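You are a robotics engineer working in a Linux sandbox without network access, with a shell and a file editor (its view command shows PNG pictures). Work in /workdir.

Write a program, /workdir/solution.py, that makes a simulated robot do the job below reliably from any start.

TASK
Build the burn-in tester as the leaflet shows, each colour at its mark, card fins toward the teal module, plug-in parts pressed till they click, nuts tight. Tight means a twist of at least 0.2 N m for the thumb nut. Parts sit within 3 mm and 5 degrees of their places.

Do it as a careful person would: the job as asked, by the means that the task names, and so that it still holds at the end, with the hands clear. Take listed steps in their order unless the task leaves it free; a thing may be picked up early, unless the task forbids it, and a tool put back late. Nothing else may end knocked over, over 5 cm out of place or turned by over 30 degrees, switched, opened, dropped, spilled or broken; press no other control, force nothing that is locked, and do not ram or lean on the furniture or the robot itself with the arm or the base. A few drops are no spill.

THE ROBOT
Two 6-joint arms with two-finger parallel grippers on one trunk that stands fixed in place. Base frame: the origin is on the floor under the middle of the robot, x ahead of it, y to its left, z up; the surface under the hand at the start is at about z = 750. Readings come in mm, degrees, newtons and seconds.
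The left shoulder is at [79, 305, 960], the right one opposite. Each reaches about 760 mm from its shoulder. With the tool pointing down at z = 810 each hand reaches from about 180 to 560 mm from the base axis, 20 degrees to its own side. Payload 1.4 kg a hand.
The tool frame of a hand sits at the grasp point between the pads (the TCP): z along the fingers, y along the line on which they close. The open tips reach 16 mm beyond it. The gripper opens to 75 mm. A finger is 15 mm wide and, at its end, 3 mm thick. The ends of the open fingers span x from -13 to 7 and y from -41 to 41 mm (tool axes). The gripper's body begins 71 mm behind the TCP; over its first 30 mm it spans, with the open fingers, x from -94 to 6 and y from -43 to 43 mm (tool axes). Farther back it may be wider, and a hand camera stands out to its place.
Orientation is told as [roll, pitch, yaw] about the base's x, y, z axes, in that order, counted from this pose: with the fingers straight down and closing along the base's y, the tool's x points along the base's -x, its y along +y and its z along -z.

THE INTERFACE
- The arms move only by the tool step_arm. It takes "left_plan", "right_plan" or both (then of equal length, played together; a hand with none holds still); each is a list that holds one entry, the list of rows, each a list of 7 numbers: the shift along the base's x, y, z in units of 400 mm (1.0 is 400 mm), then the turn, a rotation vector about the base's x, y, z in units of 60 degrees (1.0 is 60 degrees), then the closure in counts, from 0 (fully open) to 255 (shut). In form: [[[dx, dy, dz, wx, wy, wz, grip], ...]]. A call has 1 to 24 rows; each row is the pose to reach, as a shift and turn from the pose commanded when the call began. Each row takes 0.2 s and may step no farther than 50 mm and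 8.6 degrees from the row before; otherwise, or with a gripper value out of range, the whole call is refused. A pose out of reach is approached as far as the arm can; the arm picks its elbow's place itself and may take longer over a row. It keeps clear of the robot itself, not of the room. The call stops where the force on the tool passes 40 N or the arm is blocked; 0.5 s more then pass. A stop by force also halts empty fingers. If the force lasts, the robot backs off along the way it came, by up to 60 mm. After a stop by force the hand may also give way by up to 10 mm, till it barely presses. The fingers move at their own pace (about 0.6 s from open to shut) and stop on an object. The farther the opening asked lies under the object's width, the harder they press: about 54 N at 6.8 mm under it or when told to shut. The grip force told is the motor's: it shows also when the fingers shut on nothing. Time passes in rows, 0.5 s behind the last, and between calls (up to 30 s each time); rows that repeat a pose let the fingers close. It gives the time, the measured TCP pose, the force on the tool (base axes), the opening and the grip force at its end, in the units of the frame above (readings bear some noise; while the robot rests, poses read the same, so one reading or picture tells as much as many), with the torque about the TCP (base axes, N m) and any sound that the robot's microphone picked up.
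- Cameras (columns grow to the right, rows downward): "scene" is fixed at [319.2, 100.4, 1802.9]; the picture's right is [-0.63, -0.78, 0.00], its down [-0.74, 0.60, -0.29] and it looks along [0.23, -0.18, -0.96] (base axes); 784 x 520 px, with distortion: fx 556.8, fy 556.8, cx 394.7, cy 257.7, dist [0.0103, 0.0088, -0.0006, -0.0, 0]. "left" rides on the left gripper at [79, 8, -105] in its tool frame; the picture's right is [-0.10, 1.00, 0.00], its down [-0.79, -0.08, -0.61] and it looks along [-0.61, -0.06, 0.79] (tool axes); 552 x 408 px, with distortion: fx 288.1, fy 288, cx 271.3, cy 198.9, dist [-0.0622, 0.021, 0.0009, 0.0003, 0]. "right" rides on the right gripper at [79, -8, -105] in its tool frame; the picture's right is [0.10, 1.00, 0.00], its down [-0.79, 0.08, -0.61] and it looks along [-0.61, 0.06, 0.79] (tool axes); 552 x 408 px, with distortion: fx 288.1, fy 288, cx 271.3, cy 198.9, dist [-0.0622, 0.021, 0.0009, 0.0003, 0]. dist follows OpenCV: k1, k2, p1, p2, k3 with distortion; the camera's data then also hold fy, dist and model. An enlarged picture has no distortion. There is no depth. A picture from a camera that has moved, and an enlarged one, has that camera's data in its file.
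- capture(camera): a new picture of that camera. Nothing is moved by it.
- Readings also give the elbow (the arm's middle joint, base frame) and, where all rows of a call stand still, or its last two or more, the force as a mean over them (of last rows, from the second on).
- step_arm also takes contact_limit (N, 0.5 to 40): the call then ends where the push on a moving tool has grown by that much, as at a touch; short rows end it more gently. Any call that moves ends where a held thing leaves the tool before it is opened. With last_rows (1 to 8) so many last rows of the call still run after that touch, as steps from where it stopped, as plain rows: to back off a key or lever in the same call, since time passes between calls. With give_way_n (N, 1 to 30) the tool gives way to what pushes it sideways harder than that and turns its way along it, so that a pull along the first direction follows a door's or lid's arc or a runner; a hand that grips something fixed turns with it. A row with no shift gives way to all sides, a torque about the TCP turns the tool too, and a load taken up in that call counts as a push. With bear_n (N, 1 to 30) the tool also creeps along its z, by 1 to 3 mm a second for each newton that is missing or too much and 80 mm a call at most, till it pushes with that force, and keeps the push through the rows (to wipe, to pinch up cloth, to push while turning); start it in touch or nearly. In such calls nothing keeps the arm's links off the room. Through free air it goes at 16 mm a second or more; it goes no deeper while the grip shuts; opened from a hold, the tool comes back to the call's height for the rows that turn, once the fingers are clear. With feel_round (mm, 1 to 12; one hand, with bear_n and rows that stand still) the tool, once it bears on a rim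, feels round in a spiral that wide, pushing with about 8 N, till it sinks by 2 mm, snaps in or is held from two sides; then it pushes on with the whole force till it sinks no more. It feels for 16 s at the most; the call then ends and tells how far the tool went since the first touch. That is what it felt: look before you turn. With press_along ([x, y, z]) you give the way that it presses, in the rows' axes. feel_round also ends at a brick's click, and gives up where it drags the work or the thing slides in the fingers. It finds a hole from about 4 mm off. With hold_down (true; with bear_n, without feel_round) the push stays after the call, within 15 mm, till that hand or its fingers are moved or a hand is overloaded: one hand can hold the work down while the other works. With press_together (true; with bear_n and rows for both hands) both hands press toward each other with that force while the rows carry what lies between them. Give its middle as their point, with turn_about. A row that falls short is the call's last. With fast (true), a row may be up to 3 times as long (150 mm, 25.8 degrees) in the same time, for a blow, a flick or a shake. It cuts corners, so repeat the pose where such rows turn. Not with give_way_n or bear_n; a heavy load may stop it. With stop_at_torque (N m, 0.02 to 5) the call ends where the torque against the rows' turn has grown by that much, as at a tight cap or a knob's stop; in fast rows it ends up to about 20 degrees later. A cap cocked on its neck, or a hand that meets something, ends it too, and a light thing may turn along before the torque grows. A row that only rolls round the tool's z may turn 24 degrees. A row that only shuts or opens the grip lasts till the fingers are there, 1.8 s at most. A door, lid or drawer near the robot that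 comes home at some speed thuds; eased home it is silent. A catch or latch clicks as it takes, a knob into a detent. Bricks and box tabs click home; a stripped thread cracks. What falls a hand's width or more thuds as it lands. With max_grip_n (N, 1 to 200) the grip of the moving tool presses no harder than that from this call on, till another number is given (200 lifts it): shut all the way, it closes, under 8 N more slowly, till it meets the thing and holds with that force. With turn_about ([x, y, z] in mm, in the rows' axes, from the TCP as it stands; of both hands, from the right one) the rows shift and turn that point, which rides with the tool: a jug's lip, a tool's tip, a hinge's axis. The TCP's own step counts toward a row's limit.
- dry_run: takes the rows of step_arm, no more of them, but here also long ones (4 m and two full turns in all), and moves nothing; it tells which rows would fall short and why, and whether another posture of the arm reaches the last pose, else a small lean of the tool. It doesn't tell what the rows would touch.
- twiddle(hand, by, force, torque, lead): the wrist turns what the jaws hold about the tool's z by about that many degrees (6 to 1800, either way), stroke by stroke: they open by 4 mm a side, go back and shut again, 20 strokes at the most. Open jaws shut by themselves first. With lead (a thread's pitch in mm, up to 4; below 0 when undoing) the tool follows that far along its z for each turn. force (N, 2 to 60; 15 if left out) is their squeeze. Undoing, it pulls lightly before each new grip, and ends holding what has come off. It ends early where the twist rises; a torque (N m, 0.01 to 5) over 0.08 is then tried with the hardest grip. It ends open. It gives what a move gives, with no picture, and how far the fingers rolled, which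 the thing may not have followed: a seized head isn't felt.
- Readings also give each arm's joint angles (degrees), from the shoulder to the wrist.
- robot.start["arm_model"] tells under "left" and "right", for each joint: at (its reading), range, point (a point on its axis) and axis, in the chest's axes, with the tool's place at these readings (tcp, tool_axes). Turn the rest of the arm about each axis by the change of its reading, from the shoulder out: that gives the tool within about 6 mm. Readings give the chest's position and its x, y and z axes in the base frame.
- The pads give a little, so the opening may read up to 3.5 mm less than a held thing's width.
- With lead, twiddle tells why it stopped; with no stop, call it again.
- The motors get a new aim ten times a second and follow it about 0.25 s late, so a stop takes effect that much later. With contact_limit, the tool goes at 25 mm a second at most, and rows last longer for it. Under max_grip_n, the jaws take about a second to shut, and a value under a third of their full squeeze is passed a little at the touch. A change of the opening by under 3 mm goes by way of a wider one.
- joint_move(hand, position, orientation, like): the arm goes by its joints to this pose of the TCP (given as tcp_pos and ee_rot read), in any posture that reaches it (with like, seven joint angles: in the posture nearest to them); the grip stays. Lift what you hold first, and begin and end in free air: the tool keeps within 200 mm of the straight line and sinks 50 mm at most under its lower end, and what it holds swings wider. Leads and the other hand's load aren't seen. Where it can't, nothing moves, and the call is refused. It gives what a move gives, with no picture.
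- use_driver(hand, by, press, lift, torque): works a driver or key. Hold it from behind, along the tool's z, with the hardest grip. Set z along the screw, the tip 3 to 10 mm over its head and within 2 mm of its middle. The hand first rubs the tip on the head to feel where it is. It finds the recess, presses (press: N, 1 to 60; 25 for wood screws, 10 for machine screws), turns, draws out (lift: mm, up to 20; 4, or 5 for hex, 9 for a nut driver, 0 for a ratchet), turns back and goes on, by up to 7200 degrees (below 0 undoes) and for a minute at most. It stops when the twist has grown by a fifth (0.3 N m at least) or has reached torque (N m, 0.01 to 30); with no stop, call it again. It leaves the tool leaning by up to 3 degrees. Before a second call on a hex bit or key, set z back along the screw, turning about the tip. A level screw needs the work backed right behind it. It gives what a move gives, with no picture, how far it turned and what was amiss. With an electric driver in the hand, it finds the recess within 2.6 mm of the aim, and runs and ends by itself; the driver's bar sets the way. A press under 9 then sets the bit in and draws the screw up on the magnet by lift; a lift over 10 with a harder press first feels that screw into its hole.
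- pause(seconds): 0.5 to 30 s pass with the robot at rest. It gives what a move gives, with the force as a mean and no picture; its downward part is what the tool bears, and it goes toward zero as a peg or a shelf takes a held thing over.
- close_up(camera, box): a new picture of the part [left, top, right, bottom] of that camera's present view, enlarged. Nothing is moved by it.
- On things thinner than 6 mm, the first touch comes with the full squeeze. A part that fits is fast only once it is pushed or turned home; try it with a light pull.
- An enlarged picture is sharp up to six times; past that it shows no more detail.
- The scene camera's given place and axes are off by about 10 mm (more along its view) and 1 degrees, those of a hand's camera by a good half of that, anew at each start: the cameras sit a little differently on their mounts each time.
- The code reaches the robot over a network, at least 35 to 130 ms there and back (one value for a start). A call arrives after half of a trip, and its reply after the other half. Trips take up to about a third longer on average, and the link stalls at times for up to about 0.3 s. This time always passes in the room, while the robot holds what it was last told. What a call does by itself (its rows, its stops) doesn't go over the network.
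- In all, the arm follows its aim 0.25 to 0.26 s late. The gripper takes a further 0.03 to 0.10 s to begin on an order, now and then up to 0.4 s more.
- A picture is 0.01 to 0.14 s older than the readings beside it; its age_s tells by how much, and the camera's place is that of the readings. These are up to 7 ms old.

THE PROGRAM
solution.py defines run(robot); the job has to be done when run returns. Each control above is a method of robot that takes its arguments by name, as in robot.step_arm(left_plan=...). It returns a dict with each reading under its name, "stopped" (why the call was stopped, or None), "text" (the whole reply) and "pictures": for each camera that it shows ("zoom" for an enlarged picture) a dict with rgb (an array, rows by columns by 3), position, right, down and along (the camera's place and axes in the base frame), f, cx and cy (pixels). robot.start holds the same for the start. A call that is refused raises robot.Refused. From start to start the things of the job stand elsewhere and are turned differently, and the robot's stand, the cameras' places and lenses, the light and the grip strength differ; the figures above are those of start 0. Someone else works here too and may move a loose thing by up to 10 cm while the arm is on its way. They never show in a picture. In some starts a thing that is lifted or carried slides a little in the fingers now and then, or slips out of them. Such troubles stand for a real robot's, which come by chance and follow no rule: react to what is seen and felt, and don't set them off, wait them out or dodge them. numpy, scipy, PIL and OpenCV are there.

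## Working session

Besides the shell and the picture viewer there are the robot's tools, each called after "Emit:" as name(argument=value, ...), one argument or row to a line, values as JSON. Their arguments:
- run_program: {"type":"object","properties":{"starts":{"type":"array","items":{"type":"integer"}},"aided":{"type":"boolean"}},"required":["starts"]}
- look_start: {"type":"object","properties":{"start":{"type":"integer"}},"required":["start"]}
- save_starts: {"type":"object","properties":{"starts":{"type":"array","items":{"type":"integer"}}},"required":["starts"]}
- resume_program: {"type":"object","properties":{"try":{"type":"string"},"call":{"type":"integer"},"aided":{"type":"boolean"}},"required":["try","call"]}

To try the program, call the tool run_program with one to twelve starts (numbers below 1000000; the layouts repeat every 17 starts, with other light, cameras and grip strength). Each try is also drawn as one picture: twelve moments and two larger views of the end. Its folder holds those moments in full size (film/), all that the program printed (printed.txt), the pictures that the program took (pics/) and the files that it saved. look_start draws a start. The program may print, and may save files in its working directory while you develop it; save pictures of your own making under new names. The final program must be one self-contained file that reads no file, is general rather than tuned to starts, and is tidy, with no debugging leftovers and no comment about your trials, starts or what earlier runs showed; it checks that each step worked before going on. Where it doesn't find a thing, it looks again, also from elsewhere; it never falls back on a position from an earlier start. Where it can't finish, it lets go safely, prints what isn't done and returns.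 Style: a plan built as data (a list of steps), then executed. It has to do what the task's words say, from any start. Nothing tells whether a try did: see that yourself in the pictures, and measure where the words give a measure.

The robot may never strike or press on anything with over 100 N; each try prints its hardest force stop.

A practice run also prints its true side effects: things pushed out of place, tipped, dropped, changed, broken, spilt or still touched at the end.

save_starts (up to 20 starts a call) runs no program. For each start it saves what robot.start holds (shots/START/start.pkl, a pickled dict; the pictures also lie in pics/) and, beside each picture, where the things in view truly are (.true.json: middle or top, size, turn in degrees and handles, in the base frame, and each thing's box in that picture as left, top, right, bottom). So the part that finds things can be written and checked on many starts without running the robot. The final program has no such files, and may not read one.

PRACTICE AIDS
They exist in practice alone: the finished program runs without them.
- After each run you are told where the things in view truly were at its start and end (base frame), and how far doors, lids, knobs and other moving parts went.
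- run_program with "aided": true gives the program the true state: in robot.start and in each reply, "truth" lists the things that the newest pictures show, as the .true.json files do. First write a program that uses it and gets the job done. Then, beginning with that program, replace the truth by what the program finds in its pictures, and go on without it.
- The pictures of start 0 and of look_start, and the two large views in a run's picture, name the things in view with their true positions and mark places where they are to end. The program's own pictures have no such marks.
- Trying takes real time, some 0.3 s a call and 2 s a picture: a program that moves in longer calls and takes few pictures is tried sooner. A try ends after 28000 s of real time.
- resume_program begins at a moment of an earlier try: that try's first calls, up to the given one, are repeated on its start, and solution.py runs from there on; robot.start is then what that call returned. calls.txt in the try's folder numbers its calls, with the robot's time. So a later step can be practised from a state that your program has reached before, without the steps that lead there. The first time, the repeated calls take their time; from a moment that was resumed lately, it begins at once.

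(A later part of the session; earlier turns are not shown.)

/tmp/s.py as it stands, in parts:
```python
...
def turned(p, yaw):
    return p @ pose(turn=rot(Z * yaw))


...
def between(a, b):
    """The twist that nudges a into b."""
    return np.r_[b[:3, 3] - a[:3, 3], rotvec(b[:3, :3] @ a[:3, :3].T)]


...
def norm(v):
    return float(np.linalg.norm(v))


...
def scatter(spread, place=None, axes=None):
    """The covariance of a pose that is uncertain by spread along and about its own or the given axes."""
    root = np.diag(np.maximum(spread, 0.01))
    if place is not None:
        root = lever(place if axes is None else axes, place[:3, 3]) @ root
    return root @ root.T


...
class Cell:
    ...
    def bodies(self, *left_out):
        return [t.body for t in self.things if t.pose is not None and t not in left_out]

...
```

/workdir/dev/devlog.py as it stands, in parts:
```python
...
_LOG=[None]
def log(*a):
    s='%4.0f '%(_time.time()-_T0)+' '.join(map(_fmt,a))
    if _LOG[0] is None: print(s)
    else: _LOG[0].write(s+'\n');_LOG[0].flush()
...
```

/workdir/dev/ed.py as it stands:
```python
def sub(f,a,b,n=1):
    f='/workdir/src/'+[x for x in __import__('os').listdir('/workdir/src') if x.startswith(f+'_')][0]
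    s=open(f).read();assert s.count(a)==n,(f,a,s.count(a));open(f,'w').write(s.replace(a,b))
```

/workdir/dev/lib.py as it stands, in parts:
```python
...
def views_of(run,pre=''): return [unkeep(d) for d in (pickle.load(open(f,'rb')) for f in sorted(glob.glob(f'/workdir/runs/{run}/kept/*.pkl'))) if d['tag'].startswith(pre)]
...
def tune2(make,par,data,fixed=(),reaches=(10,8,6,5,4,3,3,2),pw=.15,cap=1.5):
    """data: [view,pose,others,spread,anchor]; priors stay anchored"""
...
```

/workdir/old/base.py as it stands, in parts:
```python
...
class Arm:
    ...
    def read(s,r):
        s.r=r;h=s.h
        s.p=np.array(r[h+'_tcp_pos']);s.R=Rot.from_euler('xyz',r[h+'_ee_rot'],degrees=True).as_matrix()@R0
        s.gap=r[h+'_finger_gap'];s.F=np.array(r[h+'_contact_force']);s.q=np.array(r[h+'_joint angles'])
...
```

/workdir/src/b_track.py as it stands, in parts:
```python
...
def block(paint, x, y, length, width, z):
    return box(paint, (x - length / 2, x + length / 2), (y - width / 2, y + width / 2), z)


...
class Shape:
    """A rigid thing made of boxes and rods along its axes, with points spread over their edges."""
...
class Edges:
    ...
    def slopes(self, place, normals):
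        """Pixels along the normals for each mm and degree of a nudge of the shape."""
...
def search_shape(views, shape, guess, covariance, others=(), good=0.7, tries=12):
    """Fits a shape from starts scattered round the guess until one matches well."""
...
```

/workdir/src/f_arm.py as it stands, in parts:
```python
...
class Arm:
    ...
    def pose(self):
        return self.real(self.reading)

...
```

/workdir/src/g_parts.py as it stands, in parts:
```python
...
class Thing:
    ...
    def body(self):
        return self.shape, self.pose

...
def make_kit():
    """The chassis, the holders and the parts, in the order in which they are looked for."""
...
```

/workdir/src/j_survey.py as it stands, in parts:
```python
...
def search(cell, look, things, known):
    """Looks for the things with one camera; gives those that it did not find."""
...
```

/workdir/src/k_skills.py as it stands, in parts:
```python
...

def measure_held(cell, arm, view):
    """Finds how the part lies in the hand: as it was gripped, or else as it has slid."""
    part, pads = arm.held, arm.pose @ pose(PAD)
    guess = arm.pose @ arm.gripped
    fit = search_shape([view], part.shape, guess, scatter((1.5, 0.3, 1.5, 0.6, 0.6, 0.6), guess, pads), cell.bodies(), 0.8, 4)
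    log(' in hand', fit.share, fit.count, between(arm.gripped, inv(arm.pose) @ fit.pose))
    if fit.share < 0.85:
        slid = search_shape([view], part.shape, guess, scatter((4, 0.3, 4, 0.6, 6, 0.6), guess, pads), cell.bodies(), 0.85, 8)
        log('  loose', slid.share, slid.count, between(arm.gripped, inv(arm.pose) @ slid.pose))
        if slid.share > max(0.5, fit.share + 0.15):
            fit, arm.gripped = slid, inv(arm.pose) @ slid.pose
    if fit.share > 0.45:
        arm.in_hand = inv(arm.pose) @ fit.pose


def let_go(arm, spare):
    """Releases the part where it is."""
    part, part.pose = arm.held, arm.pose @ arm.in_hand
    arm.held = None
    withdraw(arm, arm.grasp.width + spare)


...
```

View /workdir/pics/m.png

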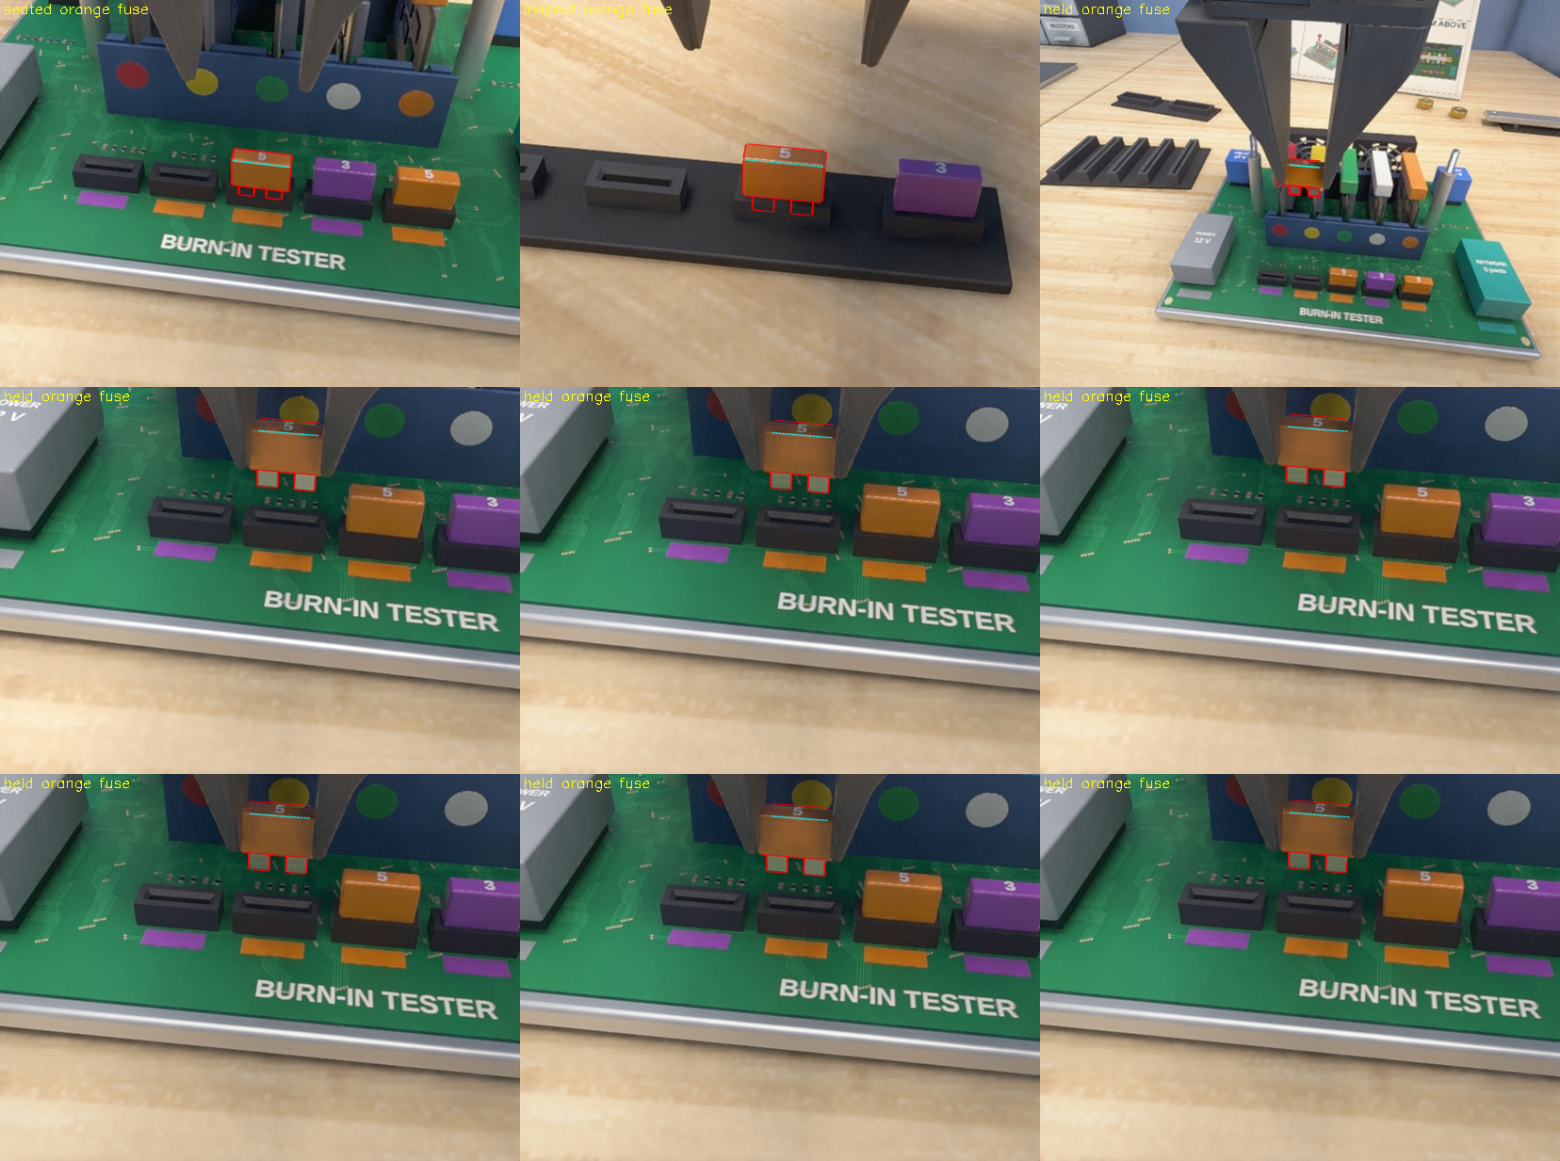

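```bash
cd /workdir; sed -n 470,590p runs/030_start29/log.txt | grep -v "miss\|chassis\|RESULT" | cut -c1-120 | tail -62; echo; sed -n 630,646p runs/030_start26/log.txt | grep -v "miss" | cut -c1-130 
```

```text
1013  at [-0.0 0.6 0.7 -0.0 -0.2 0.2] [-1.5 0.2 2.8]
1015  gripped [-0.0 0.6 1.0 -0.1 -0.2 0.3] 4.20
1018  lifted 4.20
1025  in hand 0.84 31 [-1.1 0.1 -1.6 0.0 -0.1 0.1]
1025   loose 0.86 32 [-0.5 0.0 -3.2 -0.0 -1.6 -0.0]
1031  in hand 0.94 30 [-1.0 0.1 -1.9 0.2 0.0 0.1]
1045  settled [0.0 0.0 0.0] [-0.8 -0.2 9.8 -0.3 0.3 0.3]
1048  down [0.2 0.6 4.6 0.1 -0.0 -0.0] [0.9 1.0 4.2] 5
1051  press [-1.2 1.9 3.3 0.4 0.1 -0.0] [0.4 0.4 8.1] 0
1053  press [-0.7 1.6 -1.8 0.6 0.2 -0.1] [0.0 -0.2 11.7] 1
1057  hops 0
1063  SEATED purple fuse 0.70 [-0.7 -0.1 0.0 -0.2 1.0 -0.3]
1063 #### STEP 17 fit fuse 3 of 5
1063 CHECKPOINT 17 388
1063 ==  orange fuse right 18.80 18 34.39
1074 inspect orange fuse right 0.96 88 [0.4 -0.5 2.8 0.2 0.1 0.6]
1077  at [2.5 -0.8 2.1 0.0 -0.2 -0.0] [-1.9 -0.6 1.2]
1081  gripped [-0.2 0.2 -0.3 -0.1 0.3 0.1] 18.00
1084  lifted 18.00
1092  in hand 0.93 108 [0.6 0.1 -5.0 -0.4 0.4 0.4]
1100  in hand 0.90 95 [1.2 0.1 -6.1 -0.5 -0.6 0.4]
1106  settled [0.0 0.0 0.0] [0.3 0.2 10.5 0.2 0.2 -0.1]
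1110  down [1.0 1.1 3.6 0.0 -0.2 -0.0] [-0.1 -0.2 4.1] 6
1114  press [0.7 -0.0 2.8 -0.2 -0.1 -0.2] [1.3 1.3 8.0] 0
1117  press [-0.5 0.2 1.5 -0.4 0.2 0.1] [0.8 0.0 15.1] 0
1120  press [-1.6 -0.3 0.8 -0.5 0.4 0.1] [-1.4 -0.7 20.9] 0
1130  in hand 0.90 95 [1.1 -0.0 -6.1 -0.5 -0.6 0.3]
1137  settled [-1.2 0.0 0.0] [-1.1 -0.4 10.7 -0.1 -0.1 -0.1]
1141  down [0.9 0.7 9.6 0.0 -0.3 0.1] [-1.3 -1.3 7.7] 6
1146  press [0.1 -0.7 3.2 -0.2 0.0 0.1] [1.4 0.9 4.4] 0
1149  press [-0.4 -1.5 2.2 -0.2 0.2 0.1] [3.4 3.4 11.4] 0
1153  press [-2.3 -2.2 1.6 -0.5 0.8 0.2] [-0.2 -1.6 17.1] 0
1163  in hand 0.93 98 [1.2 -0.1 -6.1 -0.3 -0.6 0.2]
1178  settled [1.6 0.0 0.0] [1.2 0.2 11.3 0.1 0.1 0.0]
1181  down [-0.1 1.2 3.7 0.1 -0.3 0.1] [-1.2 -2.6 4.2] 6
1184  press [-0.7 0.8 3.1 0.2 -0.2 0.1] [2.1 1.5 9.9] 0
1189  press [-2.6 0.5 2.0 -0.1 -0.0 0.3] [-3.0 -3.2 15.0] 0
1192  press [-3.4 -0.4 1.4 -0.2 0.4 0.2] [-0.2 -0.7 19.9] 0
1203  in hand 0.93 98 [1.2 -0.1 -6.2 -0.3 -0.7 0.1]
1213  settled [-0.8 0.8 0.0] [-1.1 0.3 10.4 0.0 0.2 -0.2]
1217  down [-2.8 0.8 7.6 -0.1 0.2 0.2] [2.4 1.9 6.3] 6
1220  press [-3.8 0.5 6.5 -0.1 0.4 0.5] [3.4 2.3 6.2] 0
1224  press [-5.0 -0.2 2.2 -0.4 0.6 0.4] [1.5 0.9 12.4] 1
1227  hops 3
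1233  SEATED orange fuse 1.00 [0.1 0.0 0.8 -0.4 -1.3 -0.6]
1233 #### STEP 18 fit fuse 2 of 5
1233 CHECKPOINT 18 447
1233 ==  orange fuse right 18.80 18 34.39
1238 inspect orange fuse right 0.96 88 [-0.2 -0.4 0.9 0.2 0.2 1.2]
1241  at [-0.6 -0.5 -0.8 0.2 -0.1 0.0] [-2.1 -0.3 1.9]
1242  gripped [-1.0 -0.3 -1.2 -0.1 0.2 0.2] 17.70
1244  lifted 17.70
1251  in hand 0.90 101 [-0.0 -0.2 -1.7 0.0 0.3 0.1]
1259  in hand 0.83 86 [2.2 -0.4 -5.5 0.1 -0.6 -0.3]
1260   loose 0.83 86 [3.0 -0.5 -7.2 0.1 -2.7 0.0]

1325 ==  purple fuse right 18.80 18 34.39
1331 inspect purple fuse right 0.97 89 [-1.3 -1.7 1.3 0.4 0.1 0.0]
1334  at [-0.3 0.1 -0.9 0.1 0.1 0.1] [-2.7 0.8 0.4]
1336  gripped [-0.2 0.3 -1.2 0.2 0.2 0.1] 17.60
1338  lifted 17.60
1345  in hand 0.99 111 [0.4 -0.2 -0.5 0.0 -0.6 -0.0]
1346 right chassis 0.89 402 [0.6 -0.1 0.1 -0.1 -0.1 -0.1] 0.64
1353  in hand 0.97 111 [1.1 -0.2 -1.8 0.1 -1.3 -0.1]
1354 right chassis 0.88 297 [-0.8 0.3 -0.3 -0.0 0.0 0.1] 1.48
```

```bash
cd /workdir; cat dev/slides.py; cat > /tmp/t.py <<'E'
import re,glob,numpy as np,collections
D=collections.defaultdict(list)
for f in sorted(glob.glob('/workdir/runs/030*/log.txt')):
    k=None
    for l in open(f):
        m=re.search(r'==  (.*) (left|right) ([\d.]+) (\d+)',l)
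        if m: k=(m[1].split()[-1],m[3]);n=0
        m=re.search(r' in hand ([\d.]+) (\d+) \[(.*)\]',l)
        if m and k:
            v=np.array(m[3].split(),float);n+=1
            if n<=2: D[k+(n,)].append((float(m[1]),-0.57*v[0]+0.82*v[2],0.82*v[0]+0.57*v[2],v[1],v[4]))
np.set_printoptions(precision=2,suppress=True,linewidth=200)
for k in sorted(D):
    a=np.array(D[k]);print(k,len(a),'med share,along,across,y,pitch',np.median(a,0),'sd',a.std(0),'max',np.abs(a[:,1:]).max(0))
E
dev/py /tmp/t.py
```

```text
import sys,re,glob
import numpy as np
for f in sorted(sum([glob.glob(f'/workdir/runs/{a}*/log.txt') for a in sys.argv[1:]],[])):
    cur='';n=0;out=[]
    for l in open(f):
        if ' == ' in l: cur=l[8:40].strip();n+=1
        m=re.search(r'(in hand|loose) ([\d.]+) \d+ \[(.*)\]',l)
        if m:
            v=np.array(m[3].split(),float)
            if float(m[2])>.8 and (np.linalg.norm(v[:3])>2.5 or np.linalg.norm(v[3:])>2.5) and (not out or out[-1][0]!=cur): out.append((cur,m[1],m[2],m[3]))
    print(f.split('/')[3],n,'picks');[print('    ',*o) for o in out]
('bar', '22', 1) 11 med share,along,across,y,pitch [ 0.94  0.04 -0.28  0.1  -0.8 ] sd [0.03 1.09 1.65 0.12 0.34] max [2.35 4.31 0.2  1.5 ]
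('bar', '22', 2) 11 med share,along,across,y,pitch [ 0.92  0.34 -0.09  0.1  -0.9 ] sd [0.03 1.15 1.77 0.12 0.32] max [2.88 4.73 0.3  1.4 ]
('card', '11.70', 1) 60 med share,along,across,y,pitch [ 0.91  0.45 -0.25  1.2  -0.1 ] sd [0.08 0.94 0.76 0.67 0.3 ] max [3.15 3.25 3.2  0.7 ]
('card', '11.70', 2) 60 med share,along,across,y,pitch [ 0.92  0.27 -0.45  1.15 -0.1 ] sd [0.08 1.95 1.05 0.64 0.56] max [7.61 3.91 2.   2.4 ]
('fan', '60', 1) 24 med share,along,across,y,pitch [ 1.   -0.16 -0.06  0.3   0.1 ] sd [0.01 0.88 1.2  0.23 0.36] max [1.91 4.12 0.6  1.1 ]
('fan', '60', 2) 24 med share,along,across,y,pitch [ 0.97 -0.2  -0.18  0.3   0.  ] sd [0.1  1.22 1.94 0.27 0.66] max [3.76 8.19 1.1  2.7 ]
('fuse', '18.80', 1) 5 med share,along,across,y,pitch [ 0.96 -1.39 -0.91 -0.2   0.1 ] sd [0.03 1.53 0.83 0.15 0.36] max [4.44 2.36 0.3  0.6 ]
('fuse', '18.80', 2) 5 med share,along,across,y,pitch [ 0.9  -4.63 -1.03 -0.2  -0.6 ] sd [0.04 1.64 0.8  0.18 0.35] max [5.76 2.49 0.4  1.3 ]
('fuse', '5.10', 1) 55 med share,along,across,y,pitch [ 0.94 -0.17 -0.6   0.    0.1 ] sd [0.12 0.52 0.99 0.28 0.07] max [2.03 2.32 1.7  0.2 ]
('fuse', '5.10', 2) 55 med share,along,across,y,pitch [ 0.9  -0.65 -0.64  0.    0.1 ] sd [0.09 0.84 0.93 0.16 0.18] max [3.8  2.26 0.5  0.5 ]
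('module', '30', 1) 24 med share,along,across,y,pitch [ 0.94 -0.91 -0.51 -0.1   0.85] sd [0.1  0.42 0.47 0.13 0.55] max [2.13 1.76 0.4  1.2 ]
('module', '30', 2) 24 med share,along,across,y,pitch [ 0.92 -1.52 -0.97 -0.15  0.4 ] sd [0.07 0.57 0.53 0.17 0.48] max [2.8  2.29 0.6  1.  ]
('nut', '24.50', 1) 24 med share,along,across,y,pitch [ 0.64  0.37 -0.27  0.1   0.35] sd [0.09 1.13 0.96 0.14 0.41] max [5.24 4.01 0.3  1.  ]
('nut', '24.50', 2) 24 med share,along,across,y,pitch [ 0.65  0.13 -0.4   0.05  0.2 ] sd [0.08 1.25 1.   0.09 0.57] max [5.38 3.98 0.2  1.6 ]
('relay', '28', 1) 24 med share,along,across,y,pitch [ 1.   -0.72 -0.76 -0.05  0.05] sd [0.03 1.71 0.69 0.16 0.72] max [3.   2.91 0.3  1.7 ]
('relay', '28', 2) 24 med share,along,across,y,pitch [ 0.93 -1.26 -0.64  0.1   0.7 ] sd [0.12 2.07 0.84 0.29 0.84] max [4.58 2.84 0.6  2.  ]
```

```bash
cd /workdir; dev/py dev/slides.py 029 030 | cut -c1-110
```

```text
python3.13: can't open file '/workdir/dev/dev/slides.py': [Errno 2] No such file or directory
```

```bash
cd /workdir; dev/py /workdir/dev/slides.py 029 030 | cut -c1-110
```

```text
029_start18 9 picks
     relay right 28 21 10.83 in hand 0.97 1.3 -0.1 -3.9 -0.3 -0.5 -0.2
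     fan left 60 24 8.39 in hand 0.83 3.0 -0.5 6.0 0.4 0.4 -0.2
029_start19 24 picks
     relay right 28 24 12.54 in hand 1.00 0.7 -0.0 -3.2 -0.1 0.8 -0.0
     white card left 11.70 18 3.00 loose 0.81 1.5 1.0 -5.6 -0.5 -0.3 0.2
     orange fuse right 5.10 12 0.00 loose 0.83 3.3 0.1 -6.1 0.5 -0.0 0.2
     orange fuse right 5.10 18 3.00 in hand 0.90 0.4 0.1 -2.6 0.8 -0.1 0.3
029_start20 6 picks
     grey module right 30 24 6.00 in hand 0.96 1.7 -0.1 3.0 -0.1 -1.3 0.1
029_start21 22 picks
     teal module right 30 24 6.00 in hand 0.94 -0.1 -0.1 -2.6 -0.3 0.1 0.1
     relay right 28 12 0.00 in hand 1.00 1.6 -0.4 -3.4 0.3 -1.4 -0.3
     relay right 28 24 15.07 in hand 0.96 -0.1 -0.2 -2.8 0.2 0.4 -0.3
     white card left 11.70 12 0.00 in hand 0.82 1.7 1.7 -4.8 -0.9 -1.1 0.2
     orange fuse right 5.10 12 0.00 loose 0.84 1.7 0.1 -2.6 0.1 2.7 0.2
     orange fuse right 5.10 18 3.00 loose 0.82 1.1 -0.1 -2.8 0.2 0.9 -0.0
     purple fuse right 5.10 12 0.00 loose 0.85 0.6 -0.2 -3.7 0.3 0.9 0.0
029_start22 21 picks
     relay right 28 12 0.00 in hand 0.94 1.7 -0.2 -4.7 0.1 -0.8 0.1
     red card left 11.70 12 12.19 loose 0.81 -26.9 0.4 -14.4 0.3 -23.5 1.6
     purple fuse right 5.10 12 0.14 loose 0.85 0.3 0.4 -0.7 -0.8 4.0 0.1
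     purple fuse right 18.80 18 34.3 in hand 0.98 1.4 -0.2 -2.5 0.1 -0.0 -0.1
029_start23 22 picks
     relay right 28 12 0.83 in hand 1.00 -2.6 0.1 0.8 -0.1 -1.0 -0.0
     white card left 11.70 18 3.07 in hand 0.95 1.7 1.2 -5.7 -0.7 -0.9 0.1
     purple fuse right 5.10 12 0.00 loose 0.83 1.7 -0.2 -4.3 0.3 0.4 -0.0
     purple fuse right 18.80 18 34.3 in hand 0.90 1.0 -0.2 -3.1 -0.1 -0.7 0.1
030_start24 22 picks
     relay right 28 21 8.43 in hand 1.00 0.4 -0.1 -2.5 -0.1 0.8 -0.1
     fan left 60 40 18.92 in hand 0.82 1.7 0.9 -1.1 -1.5 2.4 -0.3
     white card left 11.70 18 3.00 in hand 0.96 0.8 1.3 -2.5 -1.0 -0.1 0.4
     red card left 11.70 12 12.19 loose 0.96 32.1 0.2 -0.4 -0.9 20.2 -1.4
     purple fuse right 5.10 12 0.00 loose 0.82 0.7 -0.4 -2.5 0.3 2.8 -0.2
     nut left 24.50 0 6.00 loose 0.85 -1.6 -0.1 1.7 0.2 -3.1 0.0
030_start25 22 picks
     teal module right 30 21 6.06 in hand 0.92 0.6 -0.2 -2.7 0.1 0.3 -0.3
     relay right 28 18 3.00 in hand 0.98 2.0 -0.6 -4.2 0.3 1.1 -1.1
     orange card left 11.70 30 21.34 in hand 0.94 -0.2 1.8 3.7 -1.3 0.2 0.8
     white card left 11.70 24 6.00 loose 0.82 0.1 1.7 -2.3 -1.0 -0.5 0.9
030_start26 22 picks
     grey module right 30 24 6.00 in hand 0.96 0.6 -0.1 -3.0 0.3 -1.0 -0.1
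     relay right 28 12 0.00 in hand 0.82 1.8 -0.1 -4.0 0.3 0.4 0.1
     fan left 60 40 14.00 in hand 1.00 2.6 0.1 1.5 0.1 0.3 0.1
     orange card left 11.70 30 20.62 in hand 0.96 -1.3 -0.0 2.6 0.2 0.2 0.4
     white card left 11.70 21 4.82 in hand 0.92 0.8 1.1 -2.2 -0.8 0.4 0.4
     purple fuse right 5.10 6 3.00 in hand 0.89 1.2 -0.2 -3.8 0.2 -0.0 0.0
     orange fuse right 18.80 18 34.3 in hand 0.96 0.9 -0.3 -2.9 0.3 -0.2 -0.4
     purple fuse right 18.80 18 34.3 in hand 0.96 2.1 -0.2 -3.2 0.1 -1.2 -0.2
     bar right 22 0 10.20 in hand 0.99 -0.2 0.1 2.7 0.0 -1.2 0.1
030_start27 23 picks
     teal module right 30 21 8.49 in hand 0.95 -0.3 -0.1 -2.5 0.6 0.4 0.2
     relay right 28 21 6.93 in hand 0.92 0.6 -0.3 -2.6 0.4 0.0 -0.4
     orange fuse right 5.10 12 0.00 loose 0.88 3.5 -0.3 -3.2 0.8 4.0 -0.1
     purple fuse right 5.10 0 6.00 loose 0.82 0.3 -0.2 -3.4 0.6 0.8 0.2
     bar right 22 0 10.20 in hand 0.92 -2.5 0.0 0.6 0.1 -1.3 0.3
030_start28 23 picks
     relay right 28 18 14.56 in hand 0.99 -0.2 -0.0 -3.8 -0.0 0.6 -0.1
     relay right 28 21 6.86 in hand 0.93 0.9 0.1 -2.4 -0.1 1.1 0.3
     white card left 11.70 18 3.00 in hand 0.95 0.8 1.6 -3.9 -1.4 -0.4 0.2
     orange fuse right 5.10 12 0.00 in hand 0.92 3.1 0.1 -1.8 0.0 0.1 0.1
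     purple fuse right 5.10 12 0.00 in hand 0.93 0.5 0.1 -3.4 -0.3 0.3 -0.1
030_start29 22 picks
     teal module right 30 21 6.52 in hand 0.98 -1.2 -0.0 -2.3 -0.1 -0.2 0.0
     grey module right 30 24 6.00 loose 0.85 0.3 0.0 -4.2 0.1 -1.3 -0.0
     white card left 11.70 24 8.19 in hand 0.90 2.2 -0.6 3.7 0.8 0.4 -0.2
     purple fuse right 5.10 0 18.28 loose 0.86 -0.5 0.0 -3.2 -0.0 -1.6 -0.0
     orange fuse right 18.80 18 34.3 in hand 0.93 0.6 0.1 -5.0 -0.4 0.4 0.4
     purple fuse right 18.80 18 34.3 in hand 0.97 1.2 -0.4 -2.8 0.2 -1.0 -0.4
030_start30 24 picks
     teal module right 30 21 6.06 loose 0.81 -17.5 -0.8 -3.8 0.6 -1.8 0.5
     relay right 28 18 3.00 in hand 1.00 -0.3 0.2 2.7 -0.3 -1.2 -0.1
     fan left 60 40 14.00 in hand 1.00 2.4 -0.3 3.3 0.2 -0.7 -0.2
     fan left 60 40 20.18 in hand 1.00 3.5 0.0 2.2 -0.1 -0.2 -0.1
     orange card left 11.70 35 25.04 loose 0.85 -1.9 0.2 3.0 -0.1 -0.1 0.3
     white card left 11.70 24 7.28 in hand 0.92 1.4 1.8 -6.1 -1.2 -0.7 0.4
030_start31 23 picks
     grey module right 30 24 6.00 in hand 0.88 -0.5 -0.4 -2.5 -0.3 -0.3 -0.6
     relay right 28 21 4.50 in hand 0.98 -1.8 0.2 1.8 -0.2 -1.7 -0.3
     white card left 11.70 21 4.70 in hand 0.84 0.9 1.2 -5.4 -0.7 -0.3 0.1
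     yellow card left 11.70 12 0.00 in hand 0.86 -2.4 0.7 -0.7 -0.8 -0.5 0.4
030_start32 23 picks
     teal module right 30 21 6.06 in hand 0.82 1.1 -0.2 -2.5 0.4 0.3 0.1
     relay right 28 12 0.00 loose 1.00 -0.9 0.1 -1.8 -0.3 -8.6 0.8
     relay left 28 12 0.00 loose 1.00 -1.7 0.2 -2.4 -0.0 -9.4 0.3
     yellow card left 11.70 18 3.00 in hand 0.91 -0.0 1.3 -2.6 -0.8 -0.7 0.4
     purple fuse right 5.10 12 0.00 loose 0.92 4.2 -0.3 -6.9 0.1 0.9 -0.2
030_start33 23 picks
     white card left 11.70 21 4.81 loose 0.91 -0.9 1.5 2.6 -1.2 -0.3 0.6
     orange fuse right 5.10 12 0.00 loose 0.82 -6.3 1.6 6.0 -1.3 -26.5 1.3
030_start35 22 picks
     relay right 28 21 45.16 in hand 0.89 0.0 -0.1 -3.0 -0.4 0.5 -0.2
     green card left 11.70 12 0.00 in hand 0.84 -0.2 0.2 -0.5 0.2 -0.4 3.3
     orange fuse right 5.10 12 0.00 loose 0.81 3.6 -0.3 -3.0 -0.2 2.2 -0.3
     bar right 22 0 31.62 in hand 0.94 2.2 0.1 4.4 0.0 -0.8 0.0
030_start37 24 picks
     relay right 28 12 0.00 in hand 1.00 -3.2 -0.1 -0.5 0.1 -1.1 -0.1
     fan left 60 40 28.87 loose 0.97 1.0 0.1 2.8 -0.1 -2.8 -0.2
     orange card left 11.70 30 20.88 loose 0.85 -1.0 1.8 1.6 -1.4 0.4 0.6
```

```bash
cd /workdir; cat > /tmp/t.py <<'E'
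from h import *
def mk(paint):
    return lambda p: Shape([block(paint,0,0,p['t'],p['w'],(p['z0'],p['z1']))]+[block('steel',0,y,0.8,p['bw'],(p['b0'],p['z0'])) for y in(-p['by'],p['by'])],0.8)
par=dict(t=5.1,w=18.8,z0=7.2,z1=19,bw=5.2,by=4.7,b0=0)
for paint in('orange','purple'):
    data=[]
    for s in (24,25,26,29,31,33,37):
        for v in views_of(f'030_start{s}','seated '+paint+' fuse')[:2]:
            data.append([v,v.d['guess'],[v.d['bodies'][1]]+v.d['others'],np.array((.3,.3,.2,.7,.7,.7)),v.d['guess']])
    print(paint,len(data));tune2(mk(paint),par,data,fixed=('bw','by','b0','z0'),reaches=(5,4,3,3,2))
    data=[]
    for s in (26,29):
        V=views_of(f'030_start{s}','held '+paint+' fuse')
        V=[v for v in V if v.d['gap']>15 and v.f>500][::3]
        for v in V: data.append([v,v.d['bodies'][0][1],[v.d['bodies'][1]],np.array((.1,.1,.1,.5,.5,.5)),v.d['bodies'][0][1]])
    print('held',len(data))
    if data: tune2(mk(paint),par,data,reaches=(4,3,3,2))
E
dev/py /tmp/t.py
```

```text
orange 14
rms [0.37 0.36 0.42 0.48 0.43 0.37 0.42 0.31 0.45 0.45 0.43 0.38 0.31 0.4 ]
{'t': 5.19, 'w': 18.91, 'z0': 7.2, 'z1': 19.17, 'bw': 5.2, 'by': 4.7, 'b0': 0}
held 6
rms [0.18 0.3  0.28 0.22 0.22 0.23]
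{'t': 4.28, 'w': 18.4, 'z0': 6.79, 'z1': 18.9, 'bw': 5.26, 'by': 4.81, 'b0': 0.31}
purple 14
rms [0.42 0.5  0.58 0.52 0.54 0.24 0.44 0.32 0.49 0.51 0.44 0.33 0.41 0.35]
{'t': 4.99, 'w': 18.93, 'z0': 7.2, 'z1': 19.33, 'bw': 5.2, 'by': 4.7, 'b0': 0}
held 5
rms [0.18 0.17 0.17 0.22 0.22]
{'t': 4.15, 'w': 18.33, 'z0': 6.79, 'z1': 19.18, 'bw': 5.27, 'by': 4.83, 'b0': 0.21}
```

```bash
cd /workdir; cat > /tmp/e.py <<'E'
from ed import sub
sub('b',"SWELLING = 0.2  # by how much a thing's outline may differ from its model all round","FLAWS = np.array([0.2, 0.2])  # by how much a thing's outline may be swollen, and its size be off, against its model")
sub('b',"""        self.swelling = (((body[0] == 0) * 1.0 - (body[1] == 0)) * view.f / distance)[good]
""","""        self.outward, self.scale = ((body[0] == 0) * 1.0 - (body[1] == 0))[good], (view.f / distance)[good]
""")
sub('b',"""    def best_shift(self, place, reach):""","""    def flaws(self, pixels, normals):
        \"\"\"Pixels along the normals for each mm by which the thing is swollen and by which it is larger.\"\"\"
        spokes = pixels - pixels.mean(0)
        growth = (spokes * normals).sum(1) / (np.sqrt((spokes ** 2).sum(1).mean()) + 1)
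        return np.c_[self.outward, growth] * self.scale[:, None]

    def best_shift(self, place, reach):""")
sub('b',"""    swollen = np.diag([0] * 6 + [SWELLING ** -2.0])
    swollen[:6, :6] = prior
""","""    flawed = np.diag(np.r_[np.zeros(6), FLAWS ** -2])
    flawed[:6, :6] = prior
""")
sub('b',"np.c_[e.slopes(place, m[1]), e.swelling]","np.c_[e.slopes(place, m[1]), e.flaws(*m[:2])]")
sub('b',"gone, twist = np.r_[between(guess, place), 0], np.zeros(7)","gone, twist = np.r_[between(guess, place), 0, 0], np.zeros(8)")
sub('b',"np.linalg.solve(information + swollen, pull - swollen @ gone)","np.linalg.solve(information + flawed, pull - flawed @ gone)")
sub('b',"information[:6, :6] - np.outer(information[6, :6], information[6, :6]) / (information + swollen)[6, 6]","information[:6, :6] - information[:6, 6:] @ np.linalg.solve((information + flawed)[6:, 6:], information[6:, :6])")
sub('b',"""    matched = (np.abs(offset - slopes @ twist) < 1.3) & (weight > 0.15) & painted
""","""    met = (np.abs(offset - slopes @ twist) < 1.3) & (weight > np.where(painted, 0.15, 0.06))
    matched = met & painted
""")
sub('b',"int(matched.sum()), information, support)","int(met.sum()), information, support)")
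sub('e',"        self.swelling = np.zeros(self.count)\n","        self.outward, self.scale = np.zeros((2, self.count))\n")
sub('c',"block(paint, 0, 0, 52, 29.9, (5.5, 25.5))","block(paint, 0, 0, 52.3, 29.9, (5.9, 25.5))")
sub('c',"block('black', 0, 0, 40, 20, (0, 5.5))","block('black', 0, 0, 40, 20, (0, 5.9))")
sub('c',"block('blue', 0, 0, 21, 27.9, (5.5, 33.5)), block('black', 0, 0, 14.2, 20.2, (0, 5.5))","block('blue', 0, 0, 20.7, 27.9, (5.3, 33.0)), block('black', 0, 0, 14, 20.2, (0, 5.3))")
sub('c',"block(paint, 0, 0, 5.1, 18.8, (7.2, 19))] + [block('steel', 0, y, 0.8, 5.2, (0, 7.2)) for y in (-4.7, 4.7)]","block(paint, 0, 0, 5, 18.9, (7.1, 19.2))] + [block('steel', 0, y, 0.8, 5.3, (0, 7.1)) for y in (-4.9, 4.9)]")
E
dev/py /tmp/e.py
cat > dev/held.py <<'E'
"""re-runs measure_held on the kept pictures"""
from h import *
import lib,collections
def cases(run):
    L=open(f'/workdir/runs/{run}/log.txt').read().split('\n');rows=[];new=False
    for i,l in enumerate(L):
        if ' lifted ' in l: new=True
        m=re.search(r' in hand ([\d.]+) (\d+) \[(.*)\]',l)
        if m:
            d=np.array(m[3].split(),float);m2=re.search(r'loose ([\d.]+) (\d+) \[(.*)\]',L[i+1]);ok=float(m[1])>.45
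            if m2 and float(m2[1])>max(.5,float(m[1])+.15): d=np.array(m2[3].split(),float);ok=True
            rows.append((new,d*ok));new=False
    V=views_of(run,'held ');assert len(V)==len(rows),(len(V),len(rows))
    for v,(new,d) in zip(V,rows):
        if new:
            f=inv(v.d['tool'])@v.d['bodies'][0][1];g=pose(f[:3,3]-d[:3],rot(-d[3:])@f[:3,:3]);n=0
        n+=1
        if n<=2: yield v,g,n,d
class O: pass
if __name__=='__main__':
  D=collections.defaultdict(list);lib._LOG[0]=open('/dev/null','w');K={t.name:t for t in make_kit()}
  for run in sys.argv[2:]:
    for v,g,n,d in cases('030_start'+run):
        if not re.search(sys.argv[1],v.tag): continue
        a=O();c=O();a.held=K[v.tag[5:]];a.pose=v.d['tool'];a.gripped=a.in_hand=g;c.bodies=lambda:[v.d['bodies'][1]]+v.d['others']
        measure_held(c,a,v);w=between(g,a.in_hand)
        if norm(w[:3])>3 or norm(w[3:])>2.5: print(run,v.tag,n,w.round(1),'old',d)
        D[a.held.kind,round(v.d['gap']/10),n].append((-0.57*w[0]+0.82*w[2],0.82*w[0]+0.57*w[2],w[1],w[4]))
  for k in sorted(D):
    a=np.array(D[k]);print(k,len(a),'along,across,y,pitch',np.median(a,0),'sd',a.std(0),'max',np.abs(a).max(0))
E
cat > /tmp/e.py <<'E'
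from ed import sub
s=open('/workdir/src/k_skills.py').read()
a=s.index('def measure_held');b=s.index('def let_go')
sub('k',s[a:b],'''def measure_held(cell, arm, view):
    """Finds how the part lies in the hand: as it was gripped or, if that fits far worse, as it has slid or turned."""
    part, pads, guess = arm.held, arm.pose @ pose(PAD), arm.pose @ arm.gripped
    best = Fit(guess)
    for slide, sag, turn, tries in ((0.7, 1.2, 0.4, 4), (2, 4, 0.4, 6), (2, 4, 6, 8)):
        covariance = scatter((slide, 0.3, slide, 0.6, turn, 0.6), guess, pads) + scatter((0, 0, sag, 0, 0, 0))
        fit = search_shape([view], part.shape, guess, covariance, cell.bodies(), 0.8, tries)
        log(' in hand' if slide < 1 else '  loose', fit.share, fit.count, between(arm.gripped, inv(arm.pose) @ fit.pose))
        if slide < 1 or (fit.share > 0.7 and fit.count > 1.3 * best.count):
            best = fit
        if best.share > (0.7 if slide < 1 else 0.5):
            break
    if best.share > 0.45:
        arm.in_hand = inv(arm.pose) @ best.pose
        if norm(between(guess, best.pose)) > 5:
            arm.gripped = arm.in_hand


''')
E
dev/py /tmp/e.py; (dev/py /workdir/dev/held.py . 24 25 26 27 28 29 > /tmp/a.txt &  dev/py /workdir/dev/held.py . 30 31 32 33 35 37 > /tmp/b.txt; wait); cut -c1-150 /tmp/a.txt /tmp/b.txt
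```

```text
28 held relay 1 [-0.3  0.1 -4.   0.   0.4 -0.1] old [-0.2 -0.  -3.8 -0.   0.6 -0.1]
28 held relay 2 [-0.1  0.2 -4.1 -0.1  0.8  0. ] old [-0.   0.1 -3.8 -0.4  1.  -0. ]
29 held white card 1 [ 2.  -0.4  2.8  0.7 -0.1 -0.3] old [ 2.5 -0.4  2.1  0.8 -0.  -0.2]
29 held white card 2 [ 2.2 -0.5  3.5  0.8  0.4 -0.2] old [ 2.2 -0.6  3.7  0.8  0.4 -0.2]
('bar', 2, 1) 5 along,across,y,pitch [ 0.27 -1.01  0.   -0.89] sd [1.01 1.27 0.09 0.25] max [1.82 1.97 0.15 1.19]
('bar', 2, 2) 5 along,across,y,pitch [ 0.39 -1.01  0.02 -0.93] sd [1.13 1.36 0.08 0.26] max [2.37 1.94 0.19 1.23]
('card', 1, 1) 30 along,across,y,pitch [ 0.02 -0.31  1.21 -0.  ] sd [0.5  0.88 0.66 0.24] max [1.39 3.29 2.09 0.59]
('card', 1, 2) 30 along,across,y,pitch [-0.04 -0.35  1.17  0.05] sd [0.62 1.05 0.68 0.32] max [1.92 3.79 1.94 0.91]
('fan', 6, 1) 12 along,across,y,pitch [ 0.03 -0.15  0.25  0.13] sd [0.63 0.46 0.18 0.25] max [1.05 0.98 0.42 0.58]
('fan', 6, 2) 12 along,across,y,pitch [-0.   -0.47  0.28 -0.02] sd [0.57 0.65 0.16 0.25] max [1.17 2.02 0.45 0.4 ]
('fuse', 0, 1) 25 along,across,y,pitch [-0.51 -0.84 -0.03  0.  ] sd [0.53 1.09 0.16 0.03] max [1.48 2.03 0.33 0.07]
('fuse', 0, 2) 25 along,across,y,pitch [-0.48 -0.77  0.01 -0.02] sd [0.54 1.03 0.16 0.06] max [1.58 2.05 0.36 0.13]
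('fuse', 2, 1) 5 along,across,y,pitch [-0.32 -0.83 -0.19 -0.06] sd [0.66 0.82 0.22 0.15] max [1.32 2.29 0.32 0.27]
('fuse', 2, 2) 5 along,across,y,pitch [-0.52 -0.86 -0.1  -0.45] sd [0.6  0.81 0.23 0.08] max [1.28 2.38 0.43 0.53]
('module', 3, 1) 12 along,across,y,pitch [-0.73 -0.53 -0.07  0.63] sd [0.32 0.5  0.12 0.47] max [1.09 1.69 0.25 1.17]
('module', 3, 2) 12 along,across,y,pitch [-1.35 -0.52 -0.17  0.69] sd [0.38 0.6  0.1  0.24] max [2.26 1.84 0.28 1.32]
('nut', 2, 1) 12 along,across,y,pitch [-0.02 -0.31  0.02  0.1 ] sd [0.37 0.49 0.13 0.14] max [1.12 1.2  0.32 0.36]
('nut', 2, 2) 12 along,across,y,pitch [-0.33 -0.48  0.12  0.07] sd [0.42 0.5  0.1  0.26] max [0.9  1.15 0.25 0.55]
('relay', 3, 1) 12 along,across,y,pitch [-1.4  -0.9  -0.07  0.  ] sd [0.85 0.6  0.19 0.46] max [3.14 2.54 0.33 0.94]
('relay', 3, 2) 12 along,across,y,pitch [-1.94 -0.79  0.03  0.74] sd [0.77 0.61 0.14 0.37] max [3.28 2.45 0.21 1.37]
30 held fan 1 [ 2.5 -0.3  3.2  0.2 -0.5 -0.2] old [ 2.4 -0.3  3.3  0.2 -0.7 -0.2]
30 held fan 2 [ 2.3 -0.3  3.4  0.1 -0.7 -0.3] old [ 2.2 -0.2  3.4  0.1 -0.8 -0.3]
30 held fan 1 [ 3.4 -0.   2.6 -0.1 -0.1 -0.1] old [ 3.5  0.   2.2 -0.1 -0.2 -0.1]
30 held fan 2 [ 6.1  0.1  5.7 -0.  -0.3  0. ] old [ 6.3  0.1  5.3 -0.1 -0.4  0. ]
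31 held nut 1 [ 1.   0.   5.3  0.1 -0.2 -0. ] old [ 0.3 -0.1  6.6 -0.1  1.  -0. ]
31 held nut 2 [0.7 0.1 5.5 0.  0.8 0. ] old [ 0.2  0.   6.7 -0.   1.6 -0. ]
35 held relay 1 [-0.2  0.1 -3.1 -0.3  0.4 -0.1] old [ 0.  -0.1 -3.  -0.4  0.5 -0.2]
35 held relay 2 [-0.   0.1 -3.2 -0.4  0.8  0. ] old [ 0.2  0.  -3.3 -0.4  0.6  0. ]
35 held bar 1 [ 0.6  0.2  4.6 -0.  -0.3 -0.1] old [ 2.2  0.1  4.4  0.  -0.8  0. ]
35 held bar 2 [ 0.4  0.1  4.7  0.1 -0.3 -0.1] old [ 2.5  0.1  4.7  0.1 -1.1  0.1]
37 held relay 1 [-1.9 -0.2 -2.7  0.2 -0.8 -0. ] old [-3.2 -0.1 -0.5  0.1 -1.1 -0.1]
37 held relay 2 [-2.2 -0.  -2.2  0.  -0.  -0.2] old [-3.6 -0.4  0.2  0.3 -0.2 -0. ]
('bar', 2, 1) 6 along,across,y,pitch [-0.02 -0.33  0.13 -0.41] sd [1.37 1.41 0.13 0.28] max [3.45 3.15 0.2  1.08]
('bar', 2, 2) 6 along,across,y,pitch [ 0.15 -0.24  0.16 -0.55] sd [1.35 1.31 0.14 0.25] max [3.62 2.99 0.28 1.09]
('card', 1, 1) 30 along,across,y,pitch [ 0.25 -0.13  1.21 -0.08] sd [0.43 0.57 0.42 0.23] max [1.31 2.33 1.87 0.5 ]
('card', 1, 2) 30 along,across,y,pitch [ 0.26 -0.26  1.13 -0.17] sd [0.46 0.55 0.48 0.28] max [1.52 2.52 1.73 0.52]
('fan', 6, 1) 12 along,across,y,pitch [-0.12  0.15  0.3  -0.03] sd [0.63 1.54 0.27 0.25] max [1.45 4.22 0.61 0.57]
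('fan', 6, 2) 12 along,across,y,pitch [-0.09  0.15  0.39 -0.09] sd [0.95 2.49 0.29 0.48] max [1.63 8.28 0.63 1.29]
('fuse', 0, 1) 30 along,across,y,pitch [-0.53 -0.73  0.01  0.01] sd [0.5  0.93 0.17 0.03] max [1.34 2.53 0.52 0.08]
('fuse', 0, 2) 30 along,across,y,pitch [-0.45 -0.58  0.05 -0.01] sd [0.48 0.91 0.16 0.08] max [1.48 2.47 0.42 0.17]
('module', 3, 1) 12 along,across,y,pitch [-0.46 -0.37 -0.08  0.22] sd [0.35 0.27 0.12 0.5 ] max [1.03 0.91 0.33 1.2 ]
('module', 3, 2) 12 along,across,y,pitch [-1.29 -0.59 -0.22  0.82] sd [0.39 0.48 0.25 0.46] max [1.82 1.82 0.9  1.06]
('nut', 2, 1) 12 along,across,y,pitch [ 0.09 -0.13  0.08  0.18] sd [1.1  1.2  0.11 0.17] max [3.78 3.82 0.19 0.39]
('nut', 2, 2) 12 along,across,y,pitch [-0.11 -0.23  0.09  0.13] sd [1.26 1.23 0.08 0.32] max [4.12 3.76 0.18 0.84]
('relay', 3, 1) 12 along,across,y,pitch [-0.7  -1.01 -0.02 -0.37] sd [0.79 0.79 0.11 0.46] max [2.4  3.11 0.35 1.04]
('relay', 3, 2) 12 along,across,y,pitch [-1.02 -0.67  0.03  0.61] sd [0.94 1.   0.11 0.95] max [2.63 3.04 0.19 1.66]
```

```bash
cd /workdir; for s in 24 25 26 29 30 31 32 33 37; do echo -n "$s: "; grep -E " twist | eased |STEP 2[24]" runs/030_start$s/log.txt | sed -E 's/.*STEP.*/\n  /; s/^ *[0-9]+ +twist ([-0-9.]+) \[[^ ]+ [^ ]+ ([^]]+)\] \[.*\] ([0-9.]+)/\1:\2/; s/.*eased ([-0-9.]+) \[[^ ]+ [^ ]+ ([^]]+)\].*/E\1:\2/' | sed -E 's/\.[0-9]{2}:/:/' | tr '\n' ' ' | cut -c1-400; echo; done; grep -h "==  fan" runs/030*/log.txt | awk '{print $5,$6,$7}' | sort -k2n | tr '\n' ';'
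```

```text
24:     -47:0.1 -48:0.2 -49:0.3 -50:0.3 -50:0.3 -51:0.5 E-51:0.0     -55:0.0 -56:0.2 -57:0.2 -58:0.2 -59:0.3 -60:0.3 -61:0.4 -61:0.3 -62:0.4 E-62:0.1 

25:     45:-0.1 45:0.2 44:0.2 43:0.2 41:0.3 41:0.3 40:0.2 39:0.3 38:0.3 37:0.3 36:0.3 36:0.3 E35:0.1 117:0.0 116:0.3 116:0.4 E116:0.0     15:-0.1 15:0.2 13:0.2 12:0.2 11:0.2 9:0.4 E10:-0.0 

26:     83:0.0 82:0.2 81:0.3 81:0.2 79:0.3 79:0.3 78:0.5 E78:0.0     6:-0.0 5:0.1 4:0.2 3:0.2 1:0.3 1:0.3 0:0.2 -1:0.3 -1:0.3 -2:0.3 -3:0.3 -3:0.3 E-4:0.0 39:0.1 38:0.2 38:0.3 37:0.4 37:0.4 37:0.3 36:0.4 36:0.4 E36:0.1 

29:     -18:0.0 -19:0.2 -20:0.2 -21:0.3 -22:0.2 -23:0.3 -24:0.3 -25:0.4 E-25:0.1     105:0.0 104:0.5 E105:0.0 

30:     27:-0.0 26:0.2 25:0.2 24:0.2 23:0.2 21:0.3 20:0.3 19:0.3 18:0.3 18:0.3 17:0.3 16:0.4 E16:0.1 104:-0.0 104:0.3 104:0.3 103:0.4 103:0.3 103:0.4 E103:0.1     36:-0.1 36:0.2 35:0.2 34:0.3 33:0.3 32:0.3 31:0.3 30:0.3 29:0.3 28:0.3 28:0.3 27:0.3 E26:0.1 117:-0.1 116:0.1 116:0.5 E116:0.0 

31:     -20:-0.0 -20:0.3 -21:0.2 -22:0.1 -23:0.3 -24:0.3 -25:0.3 -26:0.3 -27:0.3 -27:0.3 -28:0.4 -28:0.3 E-29:0.2 102:0.0 102:0.2 102:0.4 101:0.4 E101:0.2     -110:0.1 -110:0.3 -110:0.4 E-110:0.1 

32:     20:-0.1 19:0.3 19:0.2 17:0.3 16:0.4 E17:-0.1     39:-0.1 39:0.1 38:0.2 36:0.4 36:0.2 35:0.3 34:0.3 33:0.3 33:0.3 32:0.3 31:0.4 31:0.4 E31:0.2 120:0.0 119:0.3 119:0.3 119:0.2 118:0.4 E118:0.1 

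33:     5:-0.0 4:0.1 3:0.2 2:0.2 1:0.3 0:0.3 -0:0.3 -1:0.3 -2:0.3 -2:0.3 -3:0.4 -3:0.4 E-4:0.0     -81:-0.1 -81:0.2 -82:0.2 -83:0.3 -84:0.3 -85:0.3 -86:0.3 -87:0.3 -88:0.3 -88:0.3 -89:0.3 -90:0.3 E-90:0.2 43:-0.1 42:0.3 42:0.3 42:0.4 42:0.3 41:0.3 41:0.4 E41:0.1 

37:     26:0.0 26:0.2 25:0.2 23:0.3 23:0.2 22:0.3 20:0.3 20:0.3 19:0.3 18:0.5 E18:0.0     15:-0.1 15:0.2 14:0.2 13:0.2 12:0.3 11:0.3 10:0.4 E10:0.0 

60 18 7.07;60 24 8.69;60 30 9.00;60 30 9.06;60 35 11.85;60 35 13.87;60 35 17.78;60 35 17.78;60 35 18.95;60 40 14.00;60 40 14.00;60 40 14.00;60 40 14.06;60 40 18.92;60 40 18.94;60 40 19.42;60 40 19.68;60 40 20.18;60 40 26.37;60 40 28.87;60 44 24.93;60 44 54.77;60 48 29.43;60 54 85.33;
```

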